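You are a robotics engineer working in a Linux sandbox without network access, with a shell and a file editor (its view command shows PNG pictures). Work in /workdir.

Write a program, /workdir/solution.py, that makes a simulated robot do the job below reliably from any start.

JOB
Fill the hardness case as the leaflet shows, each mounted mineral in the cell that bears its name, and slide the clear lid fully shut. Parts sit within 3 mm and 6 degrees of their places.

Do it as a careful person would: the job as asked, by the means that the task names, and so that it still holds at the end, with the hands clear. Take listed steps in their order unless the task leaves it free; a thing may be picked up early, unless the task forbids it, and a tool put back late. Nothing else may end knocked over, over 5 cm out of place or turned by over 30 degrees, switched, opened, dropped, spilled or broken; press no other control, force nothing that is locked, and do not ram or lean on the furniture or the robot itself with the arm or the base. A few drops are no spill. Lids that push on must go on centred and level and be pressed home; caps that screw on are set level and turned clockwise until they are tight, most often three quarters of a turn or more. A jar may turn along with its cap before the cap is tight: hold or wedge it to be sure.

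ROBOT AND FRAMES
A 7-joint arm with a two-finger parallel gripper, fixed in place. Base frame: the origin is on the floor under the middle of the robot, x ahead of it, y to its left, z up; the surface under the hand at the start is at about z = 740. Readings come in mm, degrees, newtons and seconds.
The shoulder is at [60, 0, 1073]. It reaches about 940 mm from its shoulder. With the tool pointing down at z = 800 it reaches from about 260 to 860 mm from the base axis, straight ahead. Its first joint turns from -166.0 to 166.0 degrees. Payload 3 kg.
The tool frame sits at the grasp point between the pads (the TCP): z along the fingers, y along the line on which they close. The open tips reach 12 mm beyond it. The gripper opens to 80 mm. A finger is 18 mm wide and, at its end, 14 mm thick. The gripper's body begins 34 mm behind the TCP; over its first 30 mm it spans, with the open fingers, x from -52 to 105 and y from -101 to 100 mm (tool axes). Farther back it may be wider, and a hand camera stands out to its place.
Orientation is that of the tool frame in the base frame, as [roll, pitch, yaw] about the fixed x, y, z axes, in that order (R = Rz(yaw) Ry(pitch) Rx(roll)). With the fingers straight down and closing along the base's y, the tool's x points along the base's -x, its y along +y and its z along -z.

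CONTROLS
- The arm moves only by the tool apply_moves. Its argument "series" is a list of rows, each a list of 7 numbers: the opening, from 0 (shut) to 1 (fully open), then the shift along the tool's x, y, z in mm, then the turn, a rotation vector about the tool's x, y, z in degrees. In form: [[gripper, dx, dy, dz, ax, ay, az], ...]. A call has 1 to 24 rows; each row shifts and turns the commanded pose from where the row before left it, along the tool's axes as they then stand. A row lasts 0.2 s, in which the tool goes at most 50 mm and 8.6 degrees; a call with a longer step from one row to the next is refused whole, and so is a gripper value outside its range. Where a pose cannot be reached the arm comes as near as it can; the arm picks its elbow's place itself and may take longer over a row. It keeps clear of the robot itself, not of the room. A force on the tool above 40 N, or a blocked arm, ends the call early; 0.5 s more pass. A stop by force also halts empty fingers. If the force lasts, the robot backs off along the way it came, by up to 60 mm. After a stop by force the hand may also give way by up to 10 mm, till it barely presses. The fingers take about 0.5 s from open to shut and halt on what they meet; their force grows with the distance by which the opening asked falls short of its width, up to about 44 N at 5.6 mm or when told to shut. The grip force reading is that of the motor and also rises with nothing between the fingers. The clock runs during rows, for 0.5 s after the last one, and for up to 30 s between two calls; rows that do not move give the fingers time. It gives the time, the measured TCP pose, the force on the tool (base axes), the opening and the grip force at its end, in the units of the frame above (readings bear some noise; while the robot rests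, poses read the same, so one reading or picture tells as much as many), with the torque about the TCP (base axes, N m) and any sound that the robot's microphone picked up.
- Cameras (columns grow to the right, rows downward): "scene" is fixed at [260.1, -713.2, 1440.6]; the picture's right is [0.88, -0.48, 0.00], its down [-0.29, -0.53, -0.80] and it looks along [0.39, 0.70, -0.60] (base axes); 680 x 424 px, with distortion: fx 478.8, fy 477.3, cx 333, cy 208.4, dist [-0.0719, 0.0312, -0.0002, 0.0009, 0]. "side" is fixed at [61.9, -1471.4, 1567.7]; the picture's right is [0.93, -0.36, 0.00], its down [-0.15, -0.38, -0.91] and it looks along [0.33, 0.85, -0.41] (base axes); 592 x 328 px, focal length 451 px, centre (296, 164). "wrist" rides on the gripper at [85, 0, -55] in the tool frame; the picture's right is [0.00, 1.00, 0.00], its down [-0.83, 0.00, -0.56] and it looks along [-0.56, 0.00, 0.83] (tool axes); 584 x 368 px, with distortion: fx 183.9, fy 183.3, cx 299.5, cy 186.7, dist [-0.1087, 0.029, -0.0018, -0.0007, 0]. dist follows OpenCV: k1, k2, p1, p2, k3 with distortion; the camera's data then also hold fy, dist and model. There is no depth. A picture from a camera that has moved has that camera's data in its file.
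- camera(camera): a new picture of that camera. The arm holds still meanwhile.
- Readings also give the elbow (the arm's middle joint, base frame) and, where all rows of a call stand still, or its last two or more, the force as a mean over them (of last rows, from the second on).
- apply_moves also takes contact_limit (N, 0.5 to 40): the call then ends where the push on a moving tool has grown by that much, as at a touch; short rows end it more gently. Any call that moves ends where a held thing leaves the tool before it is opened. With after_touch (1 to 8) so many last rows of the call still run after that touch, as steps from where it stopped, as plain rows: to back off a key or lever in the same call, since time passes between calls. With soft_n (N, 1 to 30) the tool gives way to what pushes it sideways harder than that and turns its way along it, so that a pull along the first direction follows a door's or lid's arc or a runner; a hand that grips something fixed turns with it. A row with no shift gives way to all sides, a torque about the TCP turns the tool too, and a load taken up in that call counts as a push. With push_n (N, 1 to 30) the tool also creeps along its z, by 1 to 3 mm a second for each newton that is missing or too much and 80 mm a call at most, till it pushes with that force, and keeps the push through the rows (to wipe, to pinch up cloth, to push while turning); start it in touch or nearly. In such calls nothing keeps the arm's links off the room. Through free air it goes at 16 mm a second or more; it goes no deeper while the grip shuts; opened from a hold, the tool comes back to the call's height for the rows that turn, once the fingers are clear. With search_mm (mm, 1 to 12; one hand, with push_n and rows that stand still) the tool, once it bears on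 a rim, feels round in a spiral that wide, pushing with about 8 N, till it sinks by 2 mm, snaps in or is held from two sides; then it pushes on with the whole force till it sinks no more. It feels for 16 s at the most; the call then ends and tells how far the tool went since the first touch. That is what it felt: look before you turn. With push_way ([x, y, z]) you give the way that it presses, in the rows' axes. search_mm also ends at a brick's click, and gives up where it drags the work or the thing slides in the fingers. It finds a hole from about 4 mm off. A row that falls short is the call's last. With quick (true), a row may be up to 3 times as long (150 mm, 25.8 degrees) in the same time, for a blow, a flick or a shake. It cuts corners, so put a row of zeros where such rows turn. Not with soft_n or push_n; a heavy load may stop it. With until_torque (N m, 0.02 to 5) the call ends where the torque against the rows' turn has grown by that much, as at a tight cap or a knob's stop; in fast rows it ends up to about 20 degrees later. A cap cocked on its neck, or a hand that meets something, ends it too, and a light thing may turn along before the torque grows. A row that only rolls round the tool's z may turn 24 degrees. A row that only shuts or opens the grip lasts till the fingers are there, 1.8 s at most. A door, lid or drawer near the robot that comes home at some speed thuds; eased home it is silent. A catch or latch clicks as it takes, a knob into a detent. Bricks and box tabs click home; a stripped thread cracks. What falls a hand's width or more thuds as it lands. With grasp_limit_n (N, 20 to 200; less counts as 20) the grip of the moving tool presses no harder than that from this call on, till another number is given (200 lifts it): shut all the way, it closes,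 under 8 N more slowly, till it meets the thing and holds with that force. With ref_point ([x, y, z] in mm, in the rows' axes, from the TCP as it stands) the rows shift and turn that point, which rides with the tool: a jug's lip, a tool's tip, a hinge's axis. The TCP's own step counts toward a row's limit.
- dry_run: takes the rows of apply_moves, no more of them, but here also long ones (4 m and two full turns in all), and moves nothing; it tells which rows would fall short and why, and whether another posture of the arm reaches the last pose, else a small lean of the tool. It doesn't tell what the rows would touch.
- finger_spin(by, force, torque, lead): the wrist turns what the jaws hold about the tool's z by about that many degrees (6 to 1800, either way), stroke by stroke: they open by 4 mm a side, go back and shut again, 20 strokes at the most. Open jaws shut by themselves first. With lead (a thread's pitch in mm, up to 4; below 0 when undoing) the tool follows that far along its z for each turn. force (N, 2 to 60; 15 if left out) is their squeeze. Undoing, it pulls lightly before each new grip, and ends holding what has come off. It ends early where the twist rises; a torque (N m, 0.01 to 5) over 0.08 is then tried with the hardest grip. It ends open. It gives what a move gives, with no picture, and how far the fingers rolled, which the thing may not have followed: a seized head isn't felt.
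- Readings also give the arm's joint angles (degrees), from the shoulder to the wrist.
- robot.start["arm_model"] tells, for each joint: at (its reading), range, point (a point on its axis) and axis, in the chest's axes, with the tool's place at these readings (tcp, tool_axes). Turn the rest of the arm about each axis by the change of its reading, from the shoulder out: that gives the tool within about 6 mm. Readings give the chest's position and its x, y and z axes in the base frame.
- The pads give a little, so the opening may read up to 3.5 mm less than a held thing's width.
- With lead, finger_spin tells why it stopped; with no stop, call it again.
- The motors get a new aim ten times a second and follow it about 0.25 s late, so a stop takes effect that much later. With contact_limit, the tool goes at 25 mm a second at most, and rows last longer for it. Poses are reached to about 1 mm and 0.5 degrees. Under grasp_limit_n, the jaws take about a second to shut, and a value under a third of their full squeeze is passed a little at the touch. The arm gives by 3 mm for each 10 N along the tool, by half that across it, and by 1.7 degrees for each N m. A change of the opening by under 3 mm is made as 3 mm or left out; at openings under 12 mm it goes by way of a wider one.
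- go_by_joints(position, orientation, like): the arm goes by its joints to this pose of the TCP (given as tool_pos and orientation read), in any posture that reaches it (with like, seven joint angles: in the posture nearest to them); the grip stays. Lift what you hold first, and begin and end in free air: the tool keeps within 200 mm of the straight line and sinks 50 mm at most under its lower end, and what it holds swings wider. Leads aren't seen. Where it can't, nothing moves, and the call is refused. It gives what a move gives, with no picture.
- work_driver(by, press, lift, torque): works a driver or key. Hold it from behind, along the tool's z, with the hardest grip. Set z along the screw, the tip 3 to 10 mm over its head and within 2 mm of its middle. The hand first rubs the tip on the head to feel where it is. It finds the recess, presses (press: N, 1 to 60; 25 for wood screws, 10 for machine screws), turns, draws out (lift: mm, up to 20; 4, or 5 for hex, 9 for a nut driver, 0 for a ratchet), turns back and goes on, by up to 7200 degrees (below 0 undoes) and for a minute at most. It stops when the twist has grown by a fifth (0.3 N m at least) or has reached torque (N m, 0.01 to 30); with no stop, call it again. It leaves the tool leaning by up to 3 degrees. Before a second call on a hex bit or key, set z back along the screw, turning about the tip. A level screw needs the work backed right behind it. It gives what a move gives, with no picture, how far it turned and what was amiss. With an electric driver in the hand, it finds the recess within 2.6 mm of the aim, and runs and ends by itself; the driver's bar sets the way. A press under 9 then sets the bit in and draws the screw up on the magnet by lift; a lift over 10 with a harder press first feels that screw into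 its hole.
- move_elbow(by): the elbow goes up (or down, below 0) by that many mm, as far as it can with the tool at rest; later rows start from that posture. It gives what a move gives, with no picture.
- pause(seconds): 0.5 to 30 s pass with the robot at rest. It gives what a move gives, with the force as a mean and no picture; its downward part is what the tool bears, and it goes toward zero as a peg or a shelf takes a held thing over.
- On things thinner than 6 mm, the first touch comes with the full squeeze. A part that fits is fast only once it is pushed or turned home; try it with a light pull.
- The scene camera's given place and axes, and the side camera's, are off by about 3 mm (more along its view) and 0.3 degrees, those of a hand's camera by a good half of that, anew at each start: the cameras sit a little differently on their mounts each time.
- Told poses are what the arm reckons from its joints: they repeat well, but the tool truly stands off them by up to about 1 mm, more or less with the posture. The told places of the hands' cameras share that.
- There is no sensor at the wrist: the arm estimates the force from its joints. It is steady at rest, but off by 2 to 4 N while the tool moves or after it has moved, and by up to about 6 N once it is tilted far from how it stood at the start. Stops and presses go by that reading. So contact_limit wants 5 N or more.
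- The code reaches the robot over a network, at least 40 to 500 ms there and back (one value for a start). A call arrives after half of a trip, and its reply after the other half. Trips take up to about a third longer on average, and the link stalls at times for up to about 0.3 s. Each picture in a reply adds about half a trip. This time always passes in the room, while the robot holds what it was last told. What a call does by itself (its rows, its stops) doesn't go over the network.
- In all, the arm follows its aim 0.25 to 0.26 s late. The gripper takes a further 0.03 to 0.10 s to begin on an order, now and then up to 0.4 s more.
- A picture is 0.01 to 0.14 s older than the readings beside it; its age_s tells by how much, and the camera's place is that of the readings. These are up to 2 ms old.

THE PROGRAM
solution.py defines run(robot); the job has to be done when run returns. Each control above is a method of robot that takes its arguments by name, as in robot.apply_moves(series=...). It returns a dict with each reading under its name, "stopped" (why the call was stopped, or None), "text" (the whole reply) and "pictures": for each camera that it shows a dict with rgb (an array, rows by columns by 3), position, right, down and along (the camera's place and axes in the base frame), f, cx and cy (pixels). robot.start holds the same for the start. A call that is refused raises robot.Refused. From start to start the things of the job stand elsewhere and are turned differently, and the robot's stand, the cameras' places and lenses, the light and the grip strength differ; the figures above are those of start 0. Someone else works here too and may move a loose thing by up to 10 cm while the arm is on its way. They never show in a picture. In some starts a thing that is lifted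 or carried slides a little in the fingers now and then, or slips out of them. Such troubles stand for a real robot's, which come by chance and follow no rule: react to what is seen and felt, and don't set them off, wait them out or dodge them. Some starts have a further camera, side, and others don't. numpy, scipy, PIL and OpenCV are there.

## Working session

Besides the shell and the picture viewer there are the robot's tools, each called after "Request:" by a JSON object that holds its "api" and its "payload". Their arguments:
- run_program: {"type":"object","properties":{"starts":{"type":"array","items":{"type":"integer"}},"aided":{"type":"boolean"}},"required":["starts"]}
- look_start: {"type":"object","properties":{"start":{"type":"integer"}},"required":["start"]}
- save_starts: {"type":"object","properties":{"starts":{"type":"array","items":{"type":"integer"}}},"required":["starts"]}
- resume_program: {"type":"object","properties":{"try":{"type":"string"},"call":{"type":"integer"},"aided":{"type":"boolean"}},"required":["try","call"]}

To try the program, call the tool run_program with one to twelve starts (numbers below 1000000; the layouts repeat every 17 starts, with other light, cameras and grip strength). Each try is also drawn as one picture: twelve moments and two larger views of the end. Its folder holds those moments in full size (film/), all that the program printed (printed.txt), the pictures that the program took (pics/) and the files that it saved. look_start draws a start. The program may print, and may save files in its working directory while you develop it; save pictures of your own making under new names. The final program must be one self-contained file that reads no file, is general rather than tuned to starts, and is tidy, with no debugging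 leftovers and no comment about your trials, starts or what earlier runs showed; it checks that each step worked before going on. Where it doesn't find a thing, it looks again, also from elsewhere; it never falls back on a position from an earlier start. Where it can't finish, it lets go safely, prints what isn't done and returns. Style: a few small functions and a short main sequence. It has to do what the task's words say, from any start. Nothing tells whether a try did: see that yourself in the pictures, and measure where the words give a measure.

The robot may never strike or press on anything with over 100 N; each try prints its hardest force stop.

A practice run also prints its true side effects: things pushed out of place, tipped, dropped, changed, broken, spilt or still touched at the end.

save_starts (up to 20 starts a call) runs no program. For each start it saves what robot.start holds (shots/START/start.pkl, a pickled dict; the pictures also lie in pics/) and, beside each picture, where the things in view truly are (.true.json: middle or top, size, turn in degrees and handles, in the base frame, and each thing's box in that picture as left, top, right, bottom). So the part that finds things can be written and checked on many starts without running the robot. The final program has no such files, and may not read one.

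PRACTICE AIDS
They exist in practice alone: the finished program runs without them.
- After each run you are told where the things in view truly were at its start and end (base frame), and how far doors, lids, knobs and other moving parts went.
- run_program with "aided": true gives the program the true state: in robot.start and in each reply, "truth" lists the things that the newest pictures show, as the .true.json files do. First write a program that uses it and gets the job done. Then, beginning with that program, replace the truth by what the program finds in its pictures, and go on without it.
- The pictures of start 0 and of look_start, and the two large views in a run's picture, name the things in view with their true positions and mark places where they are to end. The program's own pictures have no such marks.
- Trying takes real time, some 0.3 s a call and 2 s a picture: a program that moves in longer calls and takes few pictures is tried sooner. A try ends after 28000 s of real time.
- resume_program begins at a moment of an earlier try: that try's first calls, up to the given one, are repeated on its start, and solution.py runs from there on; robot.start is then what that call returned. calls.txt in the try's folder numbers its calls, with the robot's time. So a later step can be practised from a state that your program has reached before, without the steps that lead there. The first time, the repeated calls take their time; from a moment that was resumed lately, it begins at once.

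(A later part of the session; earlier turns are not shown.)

View /workdir/w/a.png

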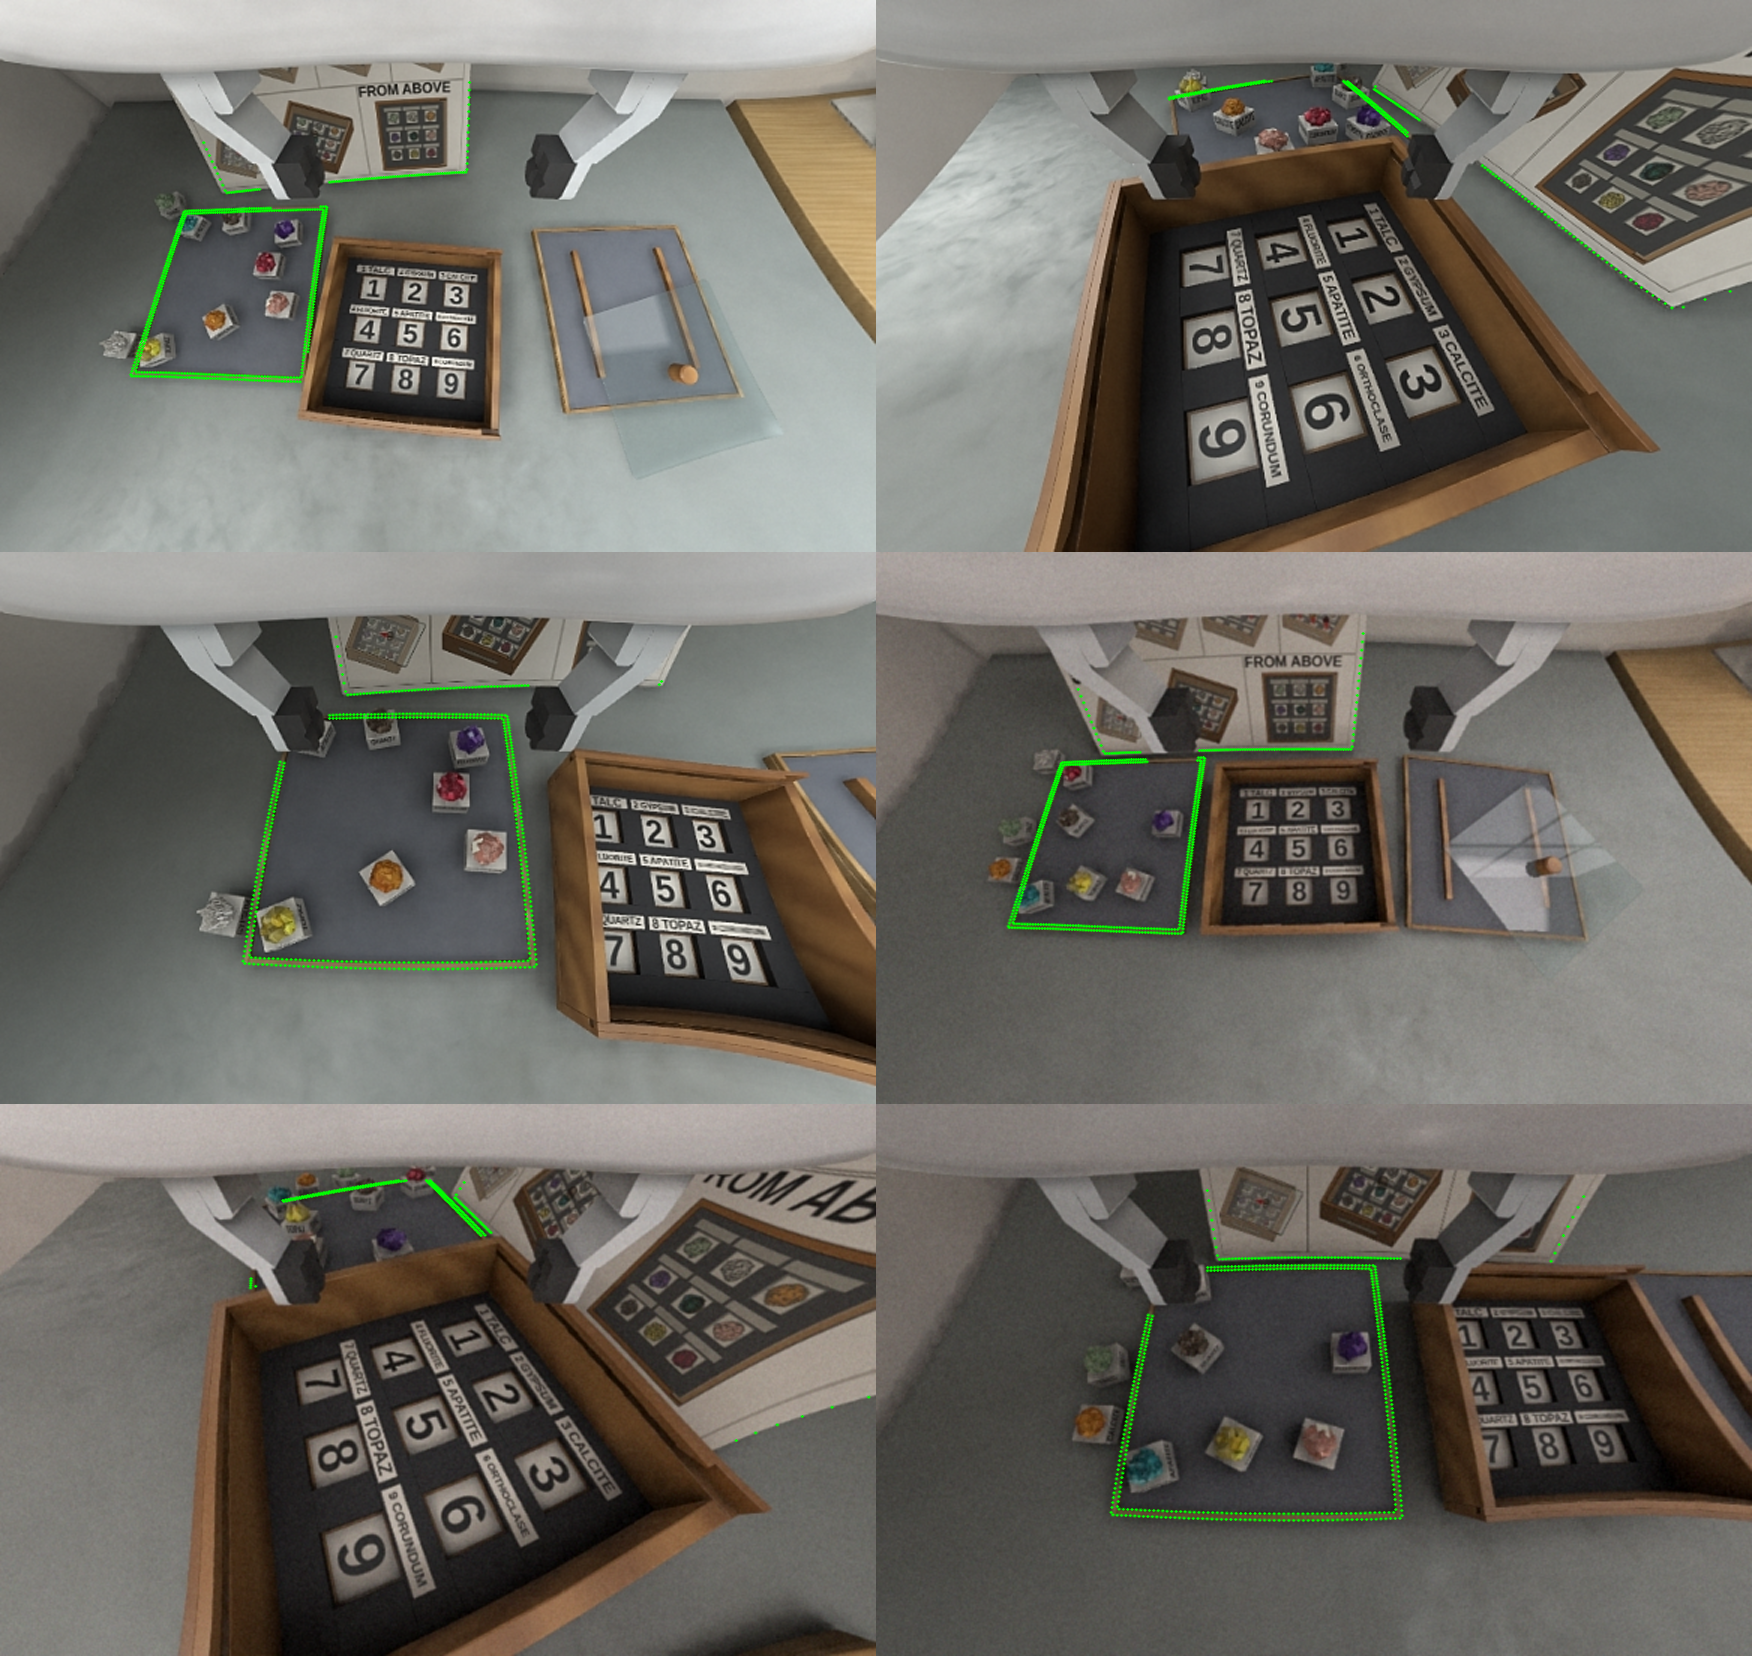

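```bash
cd /workdir; ls; ls w; cat w/core.py
```

```text
pics
runs
shots
solution.py
start0
w
a.png
b.png
c.png
casefits.pkl
collect1.py
core.py
ds.py
err.pkl
lib.py
lidfits.pkl
m1.py
m2.py
models.py
mont.py
mv.py
o744.png
o750.png
scenes0.png
scenes1.png
scenes2.png
t1.py
t10.py
t11.py
t12.py
t13.py
t14.py
t15.py
t16.py
t17.py
t2.py
t3.py
t4.py
t5.py
t6.py
t7.py
t8.py
t9.py
import itertools
import cv2
import numpy as np
from scipy.spatial.transform import Rotation

inv = np.linalg.inv
TABLE = 740.0
GREY, WOOD, GREEN = np.array([[1 / 3, 1 / 3, 1 / 3], [1.5, 0, -1.5], [-1, 2, -1]])

def frame(x=0., y=0., z=0., yaw=0., pitch=0., roll=0.):
    pose = np.eye(4)
    pose[:3, :3] = Rotation.from_euler('xyz', [roll, pitch, yaw], degrees=True).as_matrix()
    pose[:3, 3] = x, y, z
    return pose

def from_step(step):
    pose = frame(*step[:3])
    pose[:3, :3] = Rotation.from_rotvec(step[3:], degrees=True).as_matrix()
    return pose

def to_step(pose):
    return np.r_[pose[:3, 3], Rotation.from_matrix(pose[:3, :3]).as_rotvec(degrees=True)]

def apply(pose, points):
    return np.asarray(points, float) @ pose[:3, :3].T + pose[:3, 3]

def heading(pose):
    return np.degrees(np.arctan2(pose[1, 0], pose[0, 0]))

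def unit(v):
    return v / (np.linalg.norm(v, axis=-1, keepdims=True) + 1e-9)

def boxes(pose, spans):
    return [(inv(pose), np.array(s[0::2], float), np.array(s[1::2], float)) for s in spans]

def hidden(eye, points, solids):
    out = np.zeros(points.shape[:-1], bool)
    for into, low, high in solids:
        start = apply(into, eye)
        way = apply(into, points) - start + 1e-9
        a, b = (low - start) / way, (high - start) / way
        enter, leave = np.minimum(a, b).max(-1), np.maximum(a, b).min(-1)
        out |= (enter < leave) & (enter < 1) & (leave > 0)
    return out

def hand_spans(opening, m=0):
    w = opening / 2
    spans = [(-25, 21, -102, 102, -100, -33)]
    for a, b, z0, z1 in ((-1, 17, -7, 13), (2, 22, -17, -7), (8, 28, -34, -17)):
        spans += [(-11, 11, w + a, w + b, z0, z1), (-11, 11, -w - b, -w - a, z0, z1)]
    return spans

class View:
    def __init__(self, picture, tool=None, opening=0, mount_error=np.eye(4)):
        self.picture = picture
        self.rgb = cv2.GaussianBlur(picture['rgb'].astype(np.float32), (0, 0), 0.6)
        self.told = np.eye(4)
        self.told[:3, :3] = Rotation.from_matrix(np.c_[picture['right'], picture['down'], picture['along']]).as_matrix()
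        self.told[:3, 3] = picture['position']
        self.pose = self.told @ mount_error
        self.tool = tool
        self.hand = boxes(tool, hand_spans(opening)) if tool is not None else []

    def pixels(self, points):
        p = self.picture
        q = apply(inv(self.pose), points)
        depth = np.maximum(q[..., 2], 1)
        x, y = q[..., 0] / depth, q[..., 1] / depth
        k1, k2, p1, p2, k3 = p.get('dist', np.zeros(5))
        r = x * x + y * y
        gain = 1 + r * (k1 + r * (k2 + r * k3))
        return np.stack([p['f'] * (x * gain + 2 * p1 * x * y + p2 * (r + 2 * x * x)) + p['cx'] - .5,
                         p.get('fy', p['f']) * (y * gain + p1 * (r + 2 * y * y) + 2 * p2 * x * y) + p['cy'] - .5], -1)

    def sees(self, points, solids=()):
        uv = self.pixels(points)
        inside = ((uv > 3) & (uv < np.array(self.rgb.shape[1::-1]) - 4)).all(-1)
        return inside & ~hidden(self.pose[:3, 3], points, self.hand + list(solids))

    def colours(self, uv):
        grid = uv.reshape(-1, uv.shape[-2], 2).astype(np.float32)
        return cv2.remap(self.rgb, grid, None, cv2.INTER_LINEAR, borderMode=cv2.BORDER_REPLICATE).reshape(*uv.shape[:-1], 3)

def edge(a, b, dark=(0, 0, 0), spacing=4., channel=GREY):
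    a, b = np.array(a, float), np.array(b, float)
    n = max(1, round(np.linalg.norm(b - a) / spacing))
    points = a + (np.arange(n)[:, None] + .5) / n * (b - a)
    return np.stack(np.broadcast_arrays(points, (b - a) / n, np.array(dark, float), channel), 1)

def outline(x0, x1, y0, y1, z, sign=1, spacing=4., channel=GREY):
    return np.concatenate([edge((x, y0, z), (x, y1, z), (out, 0, 0), spacing, channel) for x, out in ((x0, -sign), (x1, sign))] +
                          [edge((x0, y, z), (x1, y, z), (0, out, 0), spacing, channel) for y, out in ((y0, -sign), (y1, sign))])

def all_round(model, times):
    return np.concatenate([np.concatenate([model[:, :3] @ frame(yaw=360 * k / times)[:3, :3].T, model[:, 3:]], 1) for k in range(times)])

def edge_profiles(view, model, pose, solids, offsets, faint):
    """How edge-like the picture is beside each visible model point, and how a change of pose shifts the point."""
    keep = view.sees(apply(pose, model[:, 0]), solids)
    if not keep.any():
        return np.zeros((0, len(offsets))), np.zeros((0, 6)), keep
    points, along, dark, channel = model[keep].transpose(1, 0, 2)
    uv = view.pixels(apply(pose, points))
    along = view.pixels(apply(pose, points + along / 2)) - view.pixels(apply(pose, points - along / 2))
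    across = unit(along[:, ::-1] * [1, -1])
    slope = np.stack([((view.pixels(apply(pose, points + .1 * e)) - uv) * across).sum(-1) * 10 for e in np.eye(3)], -1)
    strip = np.r_[offsets[0] - 1, offsets[0] - .5, offsets, offsets[-1] + .5, offsets[-1] + 1]
    rgb = np.mean([view.colours((uv + k * along)[:, None] + strip[:, None] * across[:, None]) for k in (-.4, -.2, 0, .2, .4)], 0)
    fall = (rgb[:, :-4] - rgb[:, 4:]) / (rgb.mean((1, 2), keepdims=True) + 20)
    side = np.sign((slope * dark).sum(-1))[:, None]
    strength = np.where(side == 0, np.sqrt((fall ** 2).mean(-1)), np.maximum((fall * channel[:, None]).sum(-1) * side, 0))
    ridge = np.zeros_like(strength)
    ridge[:, 1:-1] = np.clip(strength[:, 1:-1] - .85 * cv2.dilate(strength, np.ones((1, 5)))[:, 1:-1], 0, None) / .15
    return ridge / (strength + faint), np.c_[slope, np.radians(np.cross(points, slope))], keep

def fit(model, own, pose, views, spread, solids=(), faint=.06, dbg=None):
    """The pose within `spread` (mm, degrees) at which the model's edges lie on the pictures' edges, and their share that does."""
    guess, spread = pose, np.array(spread, float) + 1e-3
    draws = np.random.default_rng(0).uniform(-1, 1, (1500, 6)) * spread * np.linspace(0, 1, 1500)[:, None] ** .3
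    for reach in (24, 4, 3):
        offsets = np.arange(-reach, reach + .1, .5)
        found = [edge_profiles(v, model, pose, boxes(pose, own) + list(solids), offsets, faint) for v in views]
        profile, slope = (np.concatenate([f[k] for f in found]) for k in (0, 1))
        if len(profile) < 8:
            return guess, 0.
        step = np.zeros(6)
        if reach > 4:
            wide = cv2.GaussianBlur(profile, (13, 1), 2.5)
            cells = np.clip((slope @ draws.T + reach) * 2 + .5, 0, len(offsets) - 1).astype(int)
            step = draws[np.take_along_axis(wide, cells, 1).sum(0).argmax()]
        so_far = to_step(inv(guess) @ pose)
        for width in (2, 1.5, 1.2, 1, 1, 1) if reach>4 else (1.2, 1, 1, 1, 1):
            weight = profile * np.exp(-.5 * ((offsets - (slope @ step)[:, None]) / width) ** 2)
            mass = weight.sum(1)
            aim, trust = weight @ offsets / (mass + 1e-9), mass ** 2 / (mass ** 2 + .5)
            step = np.linalg.solve(slope.T * trust @ slope + np.diag(4 / spread ** 2), slope.T * trust @ aim - 4 * so_far / spread ** 2)
        pose = pose @ from_step(step)
    if dbg is not None: dbg.update(res=aim - slope @ step, trust=trust, slope=slope, keep=[f[2] for f in found], mass=mass)
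    return pose, trust.mean()

CAMERA = None
def view_of(e, err=np.eye(4)):
    s = e['state']; tool = frame(*s['tool_pos'], *s['orientation'][::-1])
    return View(e['pic'], tool, s['opening'], err)

def draw(view, items, k=2):
    im = cv2.resize(view.picture['rgb'], None, fx=k, fy=k, interpolation=cv2.INTER_CUBIC)
    for model, own, pose, solids in items:
        P = apply(pose, model[:, 0]); ok = view.sees(P, boxes(pose, own) + list(solids))
        for (u, v), o in zip((view.pixels(P) + .5) * k - .5, ok):
            if abs(u) < 1e4 and abs(v) < 1e4 and o: cv2.circle(im, (int(u * 16), int(v * 16)), 14, (0, 255, 0) if o else (255, 0, 0), -1, cv2.LINE_AA, 4)
    return im[::-1, ::-1]


def scan(views, model, z, area, yaws, solids=(), res=2., faint=.04, count=1, apart=30):
    """The best places on a level plane for a flat model, as (score, pose)."""
    xs, ys = np.arange(area[0], area[1], res), np.arange(area[2], area[3], res)
    grid = np.stack(np.meshgrid(xs, ys, [z + model[0, 0, 2]], indexing='ij'), -1)[:, :, 0]
    falls, seen = np.zeros((2, len(xs), len(ys)), np.float32), 0
    for view in views:
        rgb = view.colours(view.pixels(grid))
        level = cv2.GaussianBlur(rgb @ model[0, 3], (0, 0), .7)
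        fall = -np.array(np.gradient(level)) / (cv2.blur(rgb.mean(-1), (5, 5)) + 20)
        visible = cv2.resize(view.sees(grid[::3, ::3], solids).astype(np.uint8), level.shape[::-1])
        falls += fall / (np.hypot(*fall) + faint) * visible
        seen = seen + visible
    falls /= np.maximum(seen, 1)
    half = int(np.linalg.norm(model[:, 0, :2], axis=1).max() / res) + 2
    scores = []
    for yaw in yaws:
        points, _, dark, _ = (model @ frame(yaw=yaw)[:3, :3].T).transpose(1, 0, 2)
        kernel = np.zeros((2 * half + 1, 2 * half + 1, 2), np.float32)
        np.add.at(kernel, tuple(np.rint(points[:, :2] / res + half).astype(int).T), dark[:, :2] / len(model))
        scores.append(sum(cv2.filter2D(falls[k], -1, kernel[..., k], borderType=cv2.BORDER_CONSTANT) for k in (0, 1)))
    best, which, found = np.max(scores, 0), np.argmax(scores, 0), []
    for _ in range(count):
        i, j = np.unravel_index(best.argmax(), best.shape)
        found.append((best[i, j], frame(xs[i], ys[j], z, yaws[which[i, j]])))
        cv2.circle(best, (int(j), int(i)), int(apart / res), -1, -1)
    return found
```

```bash
cd /workdir; cat w/models.py; echo ------; cat w/mv.py; echo -----; cat w/collect1.py; echo ----; cat w/ds.py
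```

```text
from core import *
CELLS=[(58*(1-i//3),58*(1-i%3)) for i in range(9)]
LAB=np.concatenate([outline(x+19.5,x+31,y-26.7,y+26.7,16.0) for x,y in CELLS])
RIM=np.concatenate([edge((x,-85,62.7),(x,95,62.7)) for x in(-108.7,-100,100,108.7)]+[edge((-95,y,z),(95,y,z)) for y,z in((108.7,62.7),(100,62.7),(-100,52.8),(-108.7,52.8))]+[outline(-100,100,-100,100,16,-1)])
CASE=np.concatenate([LAB,RIM])
WALLS=[(-108,-100.7,-108,108,1,62.5),(100.7,108,-108,108,1,62.5),(-108,108,100.7,108,1,62.5),(-108,108,-108,-100.7,1,52.5)]
def casepose(e):
    c=e['truth']['hardness case']; return frame(*c['centre'][:2],740,c['yaw']+90)
def truesol(e,skip=None):
    sol=[]
    for n,t in e['truth'].items():
        if n.startswith('mounted') and n[8:]!=skip: sol+=boxes(frame(*t['centre'][:2],t['foot_top_z'][0],t['yaw']),[(-19,19,-19,19,-2,22),(-15,15,-15,15,0,37)])
    return sol
from scipy.optimize import least_squares
PLATE=np.concatenate([edge((-109,-60,37.5),(-109,60,37.5),(0,0,1)),edge((-109,-60,20.5),(-109,60,20.5),(0,0,-1))]+[edge((-109,60.3*s,21),(-109,60.3*s,37),(0,s,0),2) for s in(1,-1)])
def calibrate(views,poses):
    marks=np.array([(x,y,z) for x in(-70,70) for y in(-70,70) for z in(16,50)])
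    def miss(p):
        err=from_step(p[:6]); case=frame(*p[6:])
        return np.r_[np.ravel([apply(v.told@err@inv(v.told)@P,marks)-apply(case,marks) for v,P in zip(views,poses)])/.8, p[:3]/1.5,p[3:6]/.2,(p[8]-740)/.5]
    r=least_squares(miss,np.r_[np.zeros(6),poses[0][:3,3],heading(poses[0])])
    return from_step(r.x[:6]),frame(*r.x[6:]),r
TOP=outline(-17,17,-17,17,10,spacing=3)
MOUNT=np.concatenate([TOP,outline(-17,17,-17,17,-10,0,3)]+[edge((x,y,-9),(x,y,9),spacing=3) for x in(-17,17) for y in(-17,17)])
MBODY=[(-16.7,16.7,-16.7,16.7,-9.7,9.7),(-12,12,-12,12,9,23)]
def mountpose(e,n):
    t=e['truth']['mounted '+n]; return frame(*t['centre'][:2],t['foot_top_z'][0]+10,t['yaw'])
NAMES='talc gypsum calcite fluorite apatite orthoclase quartz topaz corundum'.split()
def turned(m): return all_round(m,4)
def mk(top=(0,0,0),text=True,H=9.5):
    f=[edge((17,-17,H),(17,17,H),top,3),edge((17,-17,-10),(17,17,-10),spacing=3),edge((17,17,-9),(17,17,9),spacing=3)]
    if text: f+=[edge((17,-13,6.5),(17,13,6.5),(0,0,-1),6),edge((17,-13,-1.7),(17,13,-1.7),(0,0,1),6)]
    return turned(np.concatenate(f))
MBODY=[(-16.7,16.7,-16.7,16.7,-9.7,9.2),(-12,12,-12,12,9,23)]
MOUNT=mk((1,0,0))
def tint(views,pose,solids=()):
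    ring=np.array([(r*np.cos(a),r*np.sin(a),15) for r in(2,4.5,7) for a in np.arange(0,6.28,.52)])
    corners=np.array([(x*a,y*b,9.5) for x in(-1,1) for y in(-1,1) for a,b in((14,14),(14.5,11),(11,14.5))])
    out=[]
    for v in views:
        A,B=apply(pose,ring),apply(pose,corners); ok=v.sees(B,boxes(pose,MBODY)+list(solids))
        if v.sees(A,solids).all() and ok.sum()>3:
            out.append(np.log((np.median(v.colours(v.pixels(A)),0)+5)/(np.median(v.colours(v.pixels(B[ok])),0)+5)))
    return np.mean(out,0) if out else None

ring=lambda z:all_round(edge((12,-1.5,z),(12,1.5,z),(1,0,0),3,WOOD),24)
KNOB=np.concatenate([ring(20),ring(0)])
KBODY=[(-8.3,8.3,-8.3,8.3,0,19.5),(-11,11,-4,4,0,19.5),(-4,4,-11,11,0,19.5)]
PANE=outline(-103.75,103.75,-103.75,103.75,0,1,10,GREEN)
def chamfer_vote(view,lid,sx,sy,solids=()):
    g=np.arange(-15,5,.25); X,Y=np.meshgrid(g,g,indexing='ij')
    W=apply(lid,np.stack([sx*(103.75+X),sy*(103.75+Y),X*0],-1))
    if not view.sees(W[::10,::10],solids).all(): return 0,0
    uv=view.pixels(W); scale=np.abs(np.linalg.det([uv[-1,40]-uv[0,40],uv[40,-1]-uv[40,0]]))**.5/20
    shape=cv2.GaussianBlur(((X<0)&(Y<0)&(X/6.6+Y/3.3<-1))*1.,(0,0),4*max(.5,1.2/scale))
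    mean=(shape+shape.T)/2; dx,dy=np.gradient(mean)
    A=np.stack([mean,(shape-shape.T)/2,X*0+1,X,Y,dx,dy,np.gradient(dx)[0],np.gradient(dy)[1]],-1).reshape(-1,9)
    c=view.colours(uv).reshape(-1,3)@np.array([GREY,GREEN/2]).T
    k,res=np.linalg.lstsq(A,c,rcond=None)[:2]
    w=k[0]/res*len(A)/np.linalg.inv(A.T@A)[1,1]*(scale*.25)**2/8
    return w@k[1],w@k[0]
------
import numpy as np, cv2, pickle
from scipy.spatial.transform import Rotation as Rot
def rot(ax,deg): return Rot.from_euler(ax,deg,degrees=True).as_matrix()
class Arm:
    def __init__(s, robot):
        s.robot=robot; s.last=robot.start; s.grip=1.0; s.sync(1)
    def sync(s,k):
        p=np.array(s.last['tool_pos'],float); R=Rot.from_euler('xyz',s.last['orientation'],degrees=True).as_matrix()
        if k==1: s.pos,s.R=p,R
        else:
            s.pos=s.pos+k*(p-s.pos); s.R=s.R@Rot.from_rotvec(k*Rot.from_matrix(s.R.T@R).as_rotvec()).as_matrix()
    def move(s,pos=None,R=None,grip=None,step=45,turn=8,rest=1,**kw):
        if R is None: R=s.R
        if pos is None: pos=s.pos
        if grip is not None: s.grip=grip
        pos=np.array(pos,float)
        rv=Rot.from_matrix(s.R.T@R).as_rotvec()
        n=int(max(1,np.ceil(np.linalg.norm(pos-s.pos)/step),np.ceil(np.degrees(np.linalg.norm(rv))/turn)))
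        rows=[];Rk=s.R
        d=(pos-s.pos)/n
        for k in range(n):
            rows.append([s.grip,*map(float,Rk.T@d),*map(float,np.degrees(rv/n))]); Rk=Rk@Rot.from_rotvec(rv/n).as_matrix()
        rows+=[[s.grip,0,0,0,0,0,0]]*rest
        for k in range(0,len(rows),24):
            s.last=s.robot.apply_moves(series=rows[k:k+24],**kw)
            if s.last['stopped']: print('   stopped:',s.last['stopped']); break
        s.pos,s.R=pos,R
        s.sync(1 if s.last['stopped'] or np.linalg.norm(pos-s.last['tool_pos'])>2.5 else .3)
        return s.last
def down(yaw=0,pitch=0,roll=0):
    return rot('z',yaw)@rot('y',-pitch)@rot('x',roll)@np.diag([-1.,1,-1])
CAM=np.array([85,0,-55.])
def cam_at(p,R): return np.array(p,float)-R@CAM
def p(tag,r): print(tag,r['time'],r['tool_pos'],r['orientation'],r['contact_force'],r['ft_torque'],r['opening'],r['gripper_force'])
-----
import numpy as np, cv2, pickle
from scipy.spatial.transform import Rotation as Rot
def rot(ax,deg): return Rot.from_euler(ax,deg,degrees=True).as_matrix()
class Arm:
    def __init__(s, robot):
        s.robot=robot; s.last=robot.start; s.grip=1.0; s.sync(1)
    def sync(s,k):
        p=np.array(s.last['tool_pos'],float); R=Rot.from_euler('xyz',s.last['orientation'],degrees=True).as_matrix()
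        if k==1: s.pos,s.R=p,R
        else:
            s.pos=s.pos+k*(p-s.pos); s.R=s.R@Rot.from_rotvec(k*Rot.from_matrix(s.R.T@R).as_rotvec()).as_matrix()
    def move(s,pos=None,R=None,grip=None,step=45,turn=8,rest=1,**kw):
        if R is None: R=s.R
        if pos is None: pos=s.pos
        if grip is not None: s.grip=grip
        pos=np.array(pos,float)
        rv=Rot.from_matrix(s.R.T@R).as_rotvec()
        n=int(max(1,np.ceil(np.linalg.norm(pos-s.pos)/step),np.ceil(np.degrees(np.linalg.norm(rv))/turn)))
        rows=[];Rk=s.R
        d=(pos-s.pos)/n
        for k in range(n):
            rows.append([s.grip,*map(float,Rk.T@d),*map(float,np.degrees(rv/n))]); Rk=Rk@Rot.from_rotvec(rv/n).as_matrix()
        rows+=[[s.grip,0,0,0,0,0,0]]*rest
        for k in range(0,len(rows),24):
            s.last=s.robot.apply_moves(series=rows[k:k+24],**kw)
            if s.last['stopped']: print('   stopped:',s.last['stopped']); break
        s.pos,s.R=pos,R
        s.sync(1 if s.last['stopped'] or np.linalg.norm(pos-s.last['tool_pos'])>2.5 else .3)
        return s.last
def down(yaw=0,pitch=0,roll=0):
    return rot('z',yaw)@rot('y',-pitch)@rot('x',roll)@np.diag([-1.,1,-1])
CAM=np.array([85,0,-55.])
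def cam_at(p,R): return np.array(p,float)-R@CAM
def p(tag,r): print(tag,r['time'],r['tool_pos'],r['orientation'],r['contact_force'],r['ft_torque'],r['opening'],r['gripper_force'])
NAMES='talc gypsum calcite fluorite apatite orthoclase quartz topaz corundum'.split()
def run(robot):
    a=Arm(robot); log=[]; TT={}
    def upd(r):
        for t in r['truth']: TT[t['name']]=t
    upd(robot.start)
    def T(n):
        upd(a.last); t=TT[n]; return np.array(t['centre'][:2]+[0]),t['yaw'],t
    def pic(tag,cam='wrist'):
        r=robot.camera(camera=cam); upd(r); a.last={**a.last,'truth':r['truth']}
        log.append(dict(tag=tag,pic=r['pictures'][cam],truth=dict(TT),state={k:v for k,v in a.last.items() if k not in('truth','pictures')}))
    def view(tag,cam,yaw=0,pitch=0):
        R=down(yaw,pitch); a.move(cam_at(cam,R),R,rest=2); pic(tag)
    try:
        view('over',[520,0,1120],0,-15)
        c,cy,_=T('hardness case')
        view('lid0',[540,c[1]-330,1020],-20,-15)
        l,ly,t=T('sliding lid'); az=np.degrees(np.arctan2(l[1],l[0]-60))
        for k,dy in enumerate((-60,0,60,150)):
            view('lid%d'%(k+1),l+rot('z',az+dy)@[-85,0,915],az+dy,0)
        a.move(a.pos*[1,1,0]+[0,0,900],down(0))
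        c,cy,_=T('hardness case')
        for k,(dy,pt) in enumerate(((-70,0),(70,0),(0,-20),(0,0))):
            view('case%d'%k,c+rot('z',dy)@[-75 if pt==0 else -40,0,915],dy,pt)
        view('min0',[540,c[1]+230,1000],0,-15)
        view('min1',[560,c[1]+380,1000],20,-10)
        for i in (0,2,1,3,5,4,6,8,7):
            n='mounted '+NAMES[i]
            for attempt in range(2):
                m,my,t=T(n)
                if np.hypot(m[0]-60,m[1])>790 or t['tilt']>3: break
                best=None
                for k in range(-1,3):
                    gy=(my+45)%90-45+90*k
                    if not -75<gy<110: continue
                    cl=99
                    for o in NAMES:
                        if o==NAMES[i]: continue
                        d=rot('z',-gy)@(T('mounted '+o)[0]-m)
                        cl=min(cl,np.hypot(max(abs(d[0])-10,0),max(abs(d[1])-44,0))-21)
                    s=min(cl,6)-abs(gy)/30
                    if best is None or s>best[0]: best=(s,gy)
                gy=best[1]; z0=t['foot_top_z'][0]
                a.move(m+[0,0,835],down(gy),grip=1,rest=2); pic('hover '+NAMES[i])
                if np.linalg.norm(T(n)[0]-m)>1.5: print('MOVED',n,m,T(n)[2]); continue
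                a.move(m+[0,0,z0+45],grip=42/80,rest=0)
                r=a.move(m+[0,0,z0+22],step=4,contact_limit=8)
                r=a.move(grip=0,rest=0); p('grip '+n,r)
                r=a.move(m+[0,0,836],step=15); print('  lifted',r['tool_pos'],r['opening'],T(n)[2]['centre'],T(n)[2]['foot_top_z'],T(n)[2]['tilt'])
                if r['opening']<20: print('LOST in lift'); a.move(rest=5); pic('lost'); print(T(n)[2]); continue
                c,cy,_=T('hardness case'); cy+=90; Rz=rot('z',cy)
                col=i%3; cell=Rz@[58*(1-i//3),58*(1-col),0]
                R=down(cy,0,(7,0,-4)[col])
                r=a.move(c+cell+[0,0,836],R,step=30)
                print('  carried',r['tool_pos'],r['opening'],T(n)[2]['centre'],T(n)[2]['foot_top_z'],T(n)[2]['tilt'])
                if r['opening']<20: print('LOST in carry'); a.move(rest=5); pic('lost'); pic('lost','scene'); print(T(n)[2]); continue
                c,cy,_=T('hardness case')
                a.move(c+cell+[0,0,765]-R[:,2]*22,R,step=15,rest=2); pic('above '+NAMES[i])
                print('  above',r['opening'],T(n)[2])
                r=a.move(c+cell+[0,0,748+(3.5,.5,2.5)[col]]-R[:,2]*22,R,step=2.5,contact_limit=6); p('  set',r)
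                if r['stopped'] and r['tool_pos'][2]>776:
                    r=a.last=robot.apply_moves(series=[[0,0,0,0,0,0,0]]*3,push_n=8,search_mm=4); a.sync(1); print('  search',r['text'].replace('\n',' | '))
                r=a.move(grip=39/80,rest=1); p('  open',r)
                r=a.move(a.pos-R[:,2]*20,step=10,rest=0); r=a.move(a.pos*[1,1,0]+[0,0,836],down(cy+90)); 
                pic('placed '+NAMES[i])
                c2,cy2,_=T('hardness case'); t=T(n)[2]
                print('  placed',n,np.round(T(n)[0]-c2-cell,1),t['foot_top_z'],t['tilt'],(t['yaw']-cy2+45)%90-45,'case',c2-c)
                break
        c,cy,_=T('hardness case')
        view('full0',c+[-40,0,930],0,-20)
        view('full1',c+[0,-140,900],90,0)
    finally:
        pickle.dump(log,open('log.pkl','wb'))
----
import pickle, glob, numpy as np, cv2
def logs(i):
    f=glob.glob(f'/workdir/runs/00[78]_start{i}/log.pkl')[0]
    return pickle.load(open(f,'rb'))
def sheet(ims,out,cols=2,k=1.3,tags=None):
    o=[]
    for j,im in enumerate(ims):
        im=cv2.resize(np.ascontiguousarray(np.clip(im,0,255).astype(np.uint8)),None,fx=k,fy=k,interpolation=cv2.INTER_CUBIC)
        if im.ndim==2: im=np.dstack([im]*3)
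        im=im[...,::-1].copy()
        if tags: cv2.putText(im,str(tags[j]),(5,16),0,0.5,(0,255,255),1)
        o.append(im)
    h=max(i.shape[0] for i in o); w=max(i.shape[1] for i in o)
    o=[np.pad(i,((0,h-i.shape[0]),(0,w-i.shape[1]),(0,0))) for i in o]
    while len(o)%cols: o.append(np.zeros_like(o[0]))
    cv2.imwrite(out,np.vstack([np.hstack(o[i:i+cols]) for i in range(0,len(o),cols)]))
```

```bash
cd /workdir; cat w/t7.py; echo -----; cat w/t12.py; echo -----; cat w/t17.py; echo ----; cat solution.py | tail -60; ls runs
```

```text
from models import *; from ds import *
ERR={}
np.set_printoptions(suppress=True,linewidth=200)
rs=[]
for i in range(17):
    L=logs(i); es=[e for e in L if e['tag'][:4]=='case']
    vs=[view_of(e) for e in es]; Ps=[fit(CASE,WALLS,casepose(e),[v],[5,5,4,1,1,3])[0] for e,v in zip(es,vs)]
    err,c,r=calibrate(vs,Ps); ERR[i]=err; rs.append(np.r_[to_step(err),to_step(inv(casepose(es[0]))@c)[[0,1,2,5]],r.fun[:-7].std()*.8])
print(np.round(np.mean(rs,0),2)); print(np.round(np.std(rs,0),2))
pickle.dump(ERR,open('err.pkl','wb'))
M=np.concatenate([edge((17,-17,-10),(17,17,-10),(0,0,-1),2)]+[edge((17,17*s,-9),(17,17*s,9),(0,s,0),2) for s in(1,-1)]+[edge((-16,17*s,10),(16,17*s,10),(0,s,0),2) for s in(1,-1)]+[edge((-17,-17,10),(-17,17,10),(-1,0,0),2)])
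ims=[];tg=[]
for i in (1,4,5,0):
    for e in logs(i):
        if e['tag'][:5]=='above':
            n=e['tag'].split()[1]; v=view_of(e,ERR[i]); sol=truesol(e,n)+boxes(casepose(e),WALLS)
            T=v.tool@frame(0,0,12,0,0,180); v.hand=boxes(v.tool,hand_spans(38))
            P,s=fit(M,MBODY,T,[v],[4,2,9,.5,1,.5],sol)
            print(i,e['tag'],np.round(to_step(inv(T)@P),2),round(s,2))
            Z,Y=np.meshgrid(np.arange(14,-14,-1/7),np.arange(-21,21,1/7),indexing='ij')
            im=v.colours(v.pixels(apply(P,np.stack([Y*0+17,Y,Z],-1))))*1.3
            for k in range(0,196,14): im[k,:6]=(0,255,0)
            ims.append(im); tg.append('%d'%i)
sheet(ims,'a.png',6,1,tg)
-----
from models import *; from ds import *; import time
ERR=pickle.load(open('err.pkl','rb'))
np.set_printoptions(suppress=True,linewidth=200)
ims=[]
for i in range(17):
    L=logs(i); es=[e for e in L if e['tag'][:3]=='lid']; vs=[view_of(e,ERR[i]) for e in es]; o=view_of(L[0],ERR[i])
    l=es[1]['truth']['sliding lid']; T=frame(*l['centre'][:2],761,l['yaw']); t=time.time()
    sol=boxes(casepose(es[0]),[(-112,112,-112,112,0,64)])
    c=scan([o,vs[0]],ring(20),758,(350,900,-650,-100),[0],sol,count=3,faint=.15)
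    print(i,'t%d'%l['tilt'],[(round(float(s),2),np.round((P-T)[:2,3]).tolist()) for s,P in c],end=' ')
    use=vs[1:4]
    K,s=fit(KNOB,KBODY,c[0][1]@frame(z=3),use,[8,8,8,.1,.1,.1],sol,faint=.15); print('knob',np.round((K-T)[:3,3],1),round(s,2))
    r=[]
    for y in range(0,90,9):
        P,s=fit(PANE,[],K@frame(yaw=y),use,[1,1,1,7,7,6],sol,faint=.03); r.append((s,y,P))
    r.sort(key=lambda a:-a[0]); dy=lambda P:(heading(P)-l['yaw']+45)%90-45
    P,s=fit(np.concatenate([PANE,KNOB]),KBODY,r[0][2],use,[2,2,2,2,2,2],sol,faint=.03)
    print('    ',[(round(float(s),2),round(float(dy(P)),1),round(float(np.degrees(np.arccos(P[2,2]))),1)) for s,y,P in r[:5]],np.round((P-T)[:3,3],1),round(dy(P),1),round(np.degrees(np.arccos(P[2,2])),1),round(time.time()-t,1))
    if i in(1,3,13,14): ims.append(draw(use[1],[(np.concatenate([PANE,KNOB]),KBODY,P,sol)])[80:,150:1050])
sheet(ims,'a.png',2,1)
-----
from models import *; from ds import *; import time
ERR=pickle.load(open('err.pkl','rb'))
np.set_printoptions(suppress=True,linewidth=200)
FOOT=edge((0,-210,1),(0,210,1),(-1,0,0))
BOARD=np.concatenate([outline(-130,130,-125,125,12,1,4,WOOD),outline(-125,125,-120,120,12,-1,4,WOOD)])
ims=[]
for i in range(17):
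    L=logs(i); es=[e for e in L if e['tag'] in('over','min0','min1','case2','case3','case0','case1')]; vs=[view_of(e,ERR[i]) for e in es]; T=casepose(es[1])
    t={**L[-1]['truth'],**L[1]['truth']}; lf=t.get('hardness case leaflet',{'centre':[0,0],'yaw':0}); F=frame(*lf['centre'][:2],740,lf['yaw']+90)
    sol=boxes(T,[(-112,112,-112,112,0,64)]); t0=time.time()
    c=scan(vs,FOOT,740,(T[0,3]+110,T[0,3]+330,-500,500),np.arange(-15,15.1,1.5),sol,res=3,count=2)
    print(i,[(round(float(s),2),np.round(to_step(inv(F)@P)[[0,1,5]]).tolist()) for s,P in c],round(time.time()-t0,1),end=' ')
    mv=[v for v,e in zip(vs,es) if e['tag'][:3] in('ove','min')]
    b=scan(mv,BOARD,740,(400,950,-50,600),np.arange(-20,21,2),sol,count=2); tb=es[-1]['truth']['mineral board']; B=frame(*tb['centre'][:2],740,tb['yaw']+90)
    P,s=fit(BOARD,[],b[0][1],mv,[3,3,.1,.1,.1,2],sol)
    print('board',[(round(float(s),2),np.round(to_step(inv(B)@P)[[0,1,5]]).tolist()) for s,P in b],np.round(to_step(inv(B)@P)[[0,1,5]],1),round(s,2))
    if i in(1,4):
        th=np.radians(34); sheetm=np.concatenate([edge((0,y,0),(320*np.sin(th),y,320*np.cos(th)),spacing=10) for y in(-210,210)]+[FOOT])
        ims+=[draw(v,[(sheetm,[],c[0][1],sol),(BOARD,[],P,sol)],1.5) for v in(vs[0],vs[2],vs[5])]
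sheet(ims,'a.png',2,1)
----
        if R is None: R=s.R
        if pos is None: pos=s.pos
        if grip is not None: s.grip=grip
        pos=np.array(pos,float)
        rv=Rot.from_matrix(s.R.T@R).as_rotvec()
        n=int(max(1,np.ceil(np.linalg.norm(pos-s.pos)/step),np.ceil(np.degrees(np.linalg.norm(rv))/turn)))
        rows=[];Rk=s.R
        d=(pos-s.pos)/n
        for k in range(n):
            rows.append([s.grip,*map(float,Rk.T@d),*map(float,np.degrees(rv/n))]); Rk=Rk@Rot.from_rotvec(rv/n).as_matrix()
        rows+=[[s.grip,0,0,0,0,0,0]]*rest
        for k in range(0,len(rows),24):
            s.last=s.robot.apply_moves(series=rows[k:k+24],**kw)
            if s.last['stopped']: print('   stopped:',s.last['stopped']); break
        s.pos,s.R=pos,R
        s.sync(1 if s.last['stopped'] or np.linalg.norm(pos-s.last['tool_pos'])>2.5 else .3)
        return s.last
def down(yaw=0,pitch=0,roll=0):
    return rot('z',yaw)@rot('y',-pitch)@rot('x',roll)@np.diag([-1.,1,-1])
CAM=np.array([85,0,-55.])
def cam_at(p,R): return np.array(p,float)-R@CAM
def p(tag,r): print(tag,r['time'],r['tool_pos'],r['orientation'],r['contact_force'],r['ft_torque'],r['opening'],r['gripper_force'])
NAMES='talc gypsum calcite fluorite apatite orthoclase quartz topaz corundum'.split()
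def run(robot):
    a=Arm(robot); log=[]; TT={}
    def upd(r):
        for t in r['truth']: TT[t['name']]=t
    upd(robot.start)
    def T(n):
        upd(a.last); t=TT[n]; return np.array(t['centre'][:2]+[0]),t['yaw'],t
    def pic(tag,cam='wrist'):
        r=robot.camera(camera=cam); upd(r); a.last={**a.last,'truth':r['truth']}
        log.append(dict(tag=tag,pic=r['pictures'][cam],truth=dict(TT),state={k:v for k,v in a.last.items() if k not in('truth','pictures')}))
    def view(tag,cam,yaw=0,pitch=0):
        R=down(yaw,pitch); a.move(cam_at(cam,R),R,rest=2); pic(tag)
    try:
        view('over',[520,0,1120],0,-15)
        c,cy,_=T('hardness case')
        view('lid0',[540,c[1]-330,1020],-20,-15)
        l,ly,t=T('sliding lid'); az=np.degrees(np.arctan2(l[1],l[0]-60))
        for k,dy in enumerate((-60,0,60,150)):
            view('lid%d'%(k+1),l+rot('z',az+dy)@[-85,0,915],az+dy,0)
        l,ly,t=T('sliding lid')
        for k in range(4):
            d=(ly+45+90*k-az+100)%360-100
            a.move(l+[0,0,850],down(az+(d if k==0 else 40)))
            view('corner%d'%k,l+rot('z',az+d)@[-135,0,875],az+d,0)
        a.move(l+[0,0,900],down(az+40))
        a.move(a.pos*[1,1,0]+[0,0,900],down(0))
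        c,cy,_=T('hardness case')
        for k,(dy,pt) in enumerate(((-70,0),(70,0),(0,-20),(0,0))):
            view('case%d'%k,c+rot('z',dy)@[-75 if pt==0 else -40,0,915],dy,pt)
        view('min0',[540,c[1]+230,1000],0,-15)
        view('min1',[560,c[1]+380,1000],20,-10)
        for n in NAMES:
            m,my,t=T('mounted '+n); az=np.degrees(np.arctan2(m[1],m[0]-60)); r=np.hypot(m[0]-60,m[1])
            if r>760 or n in ('gypsum','quartz'):
                a.move(m+rot('z',az)@[min(25,780-r),0,840],down(az),rest=2); pic('hover '+n)
    finally:
        pickle.dump(log,open('log.pkl','wb'))
002_start0
003_start17
004_start0
005_start0
006_start0
006_start17
007_start0
007_start1
007_start2
007_start3
007_start4
007_start5
008_start10
008_start11
008_start12
008_start13
008_start14
008_start15
008_start16
008_start6
008_start7
008_start8
008_start9
```

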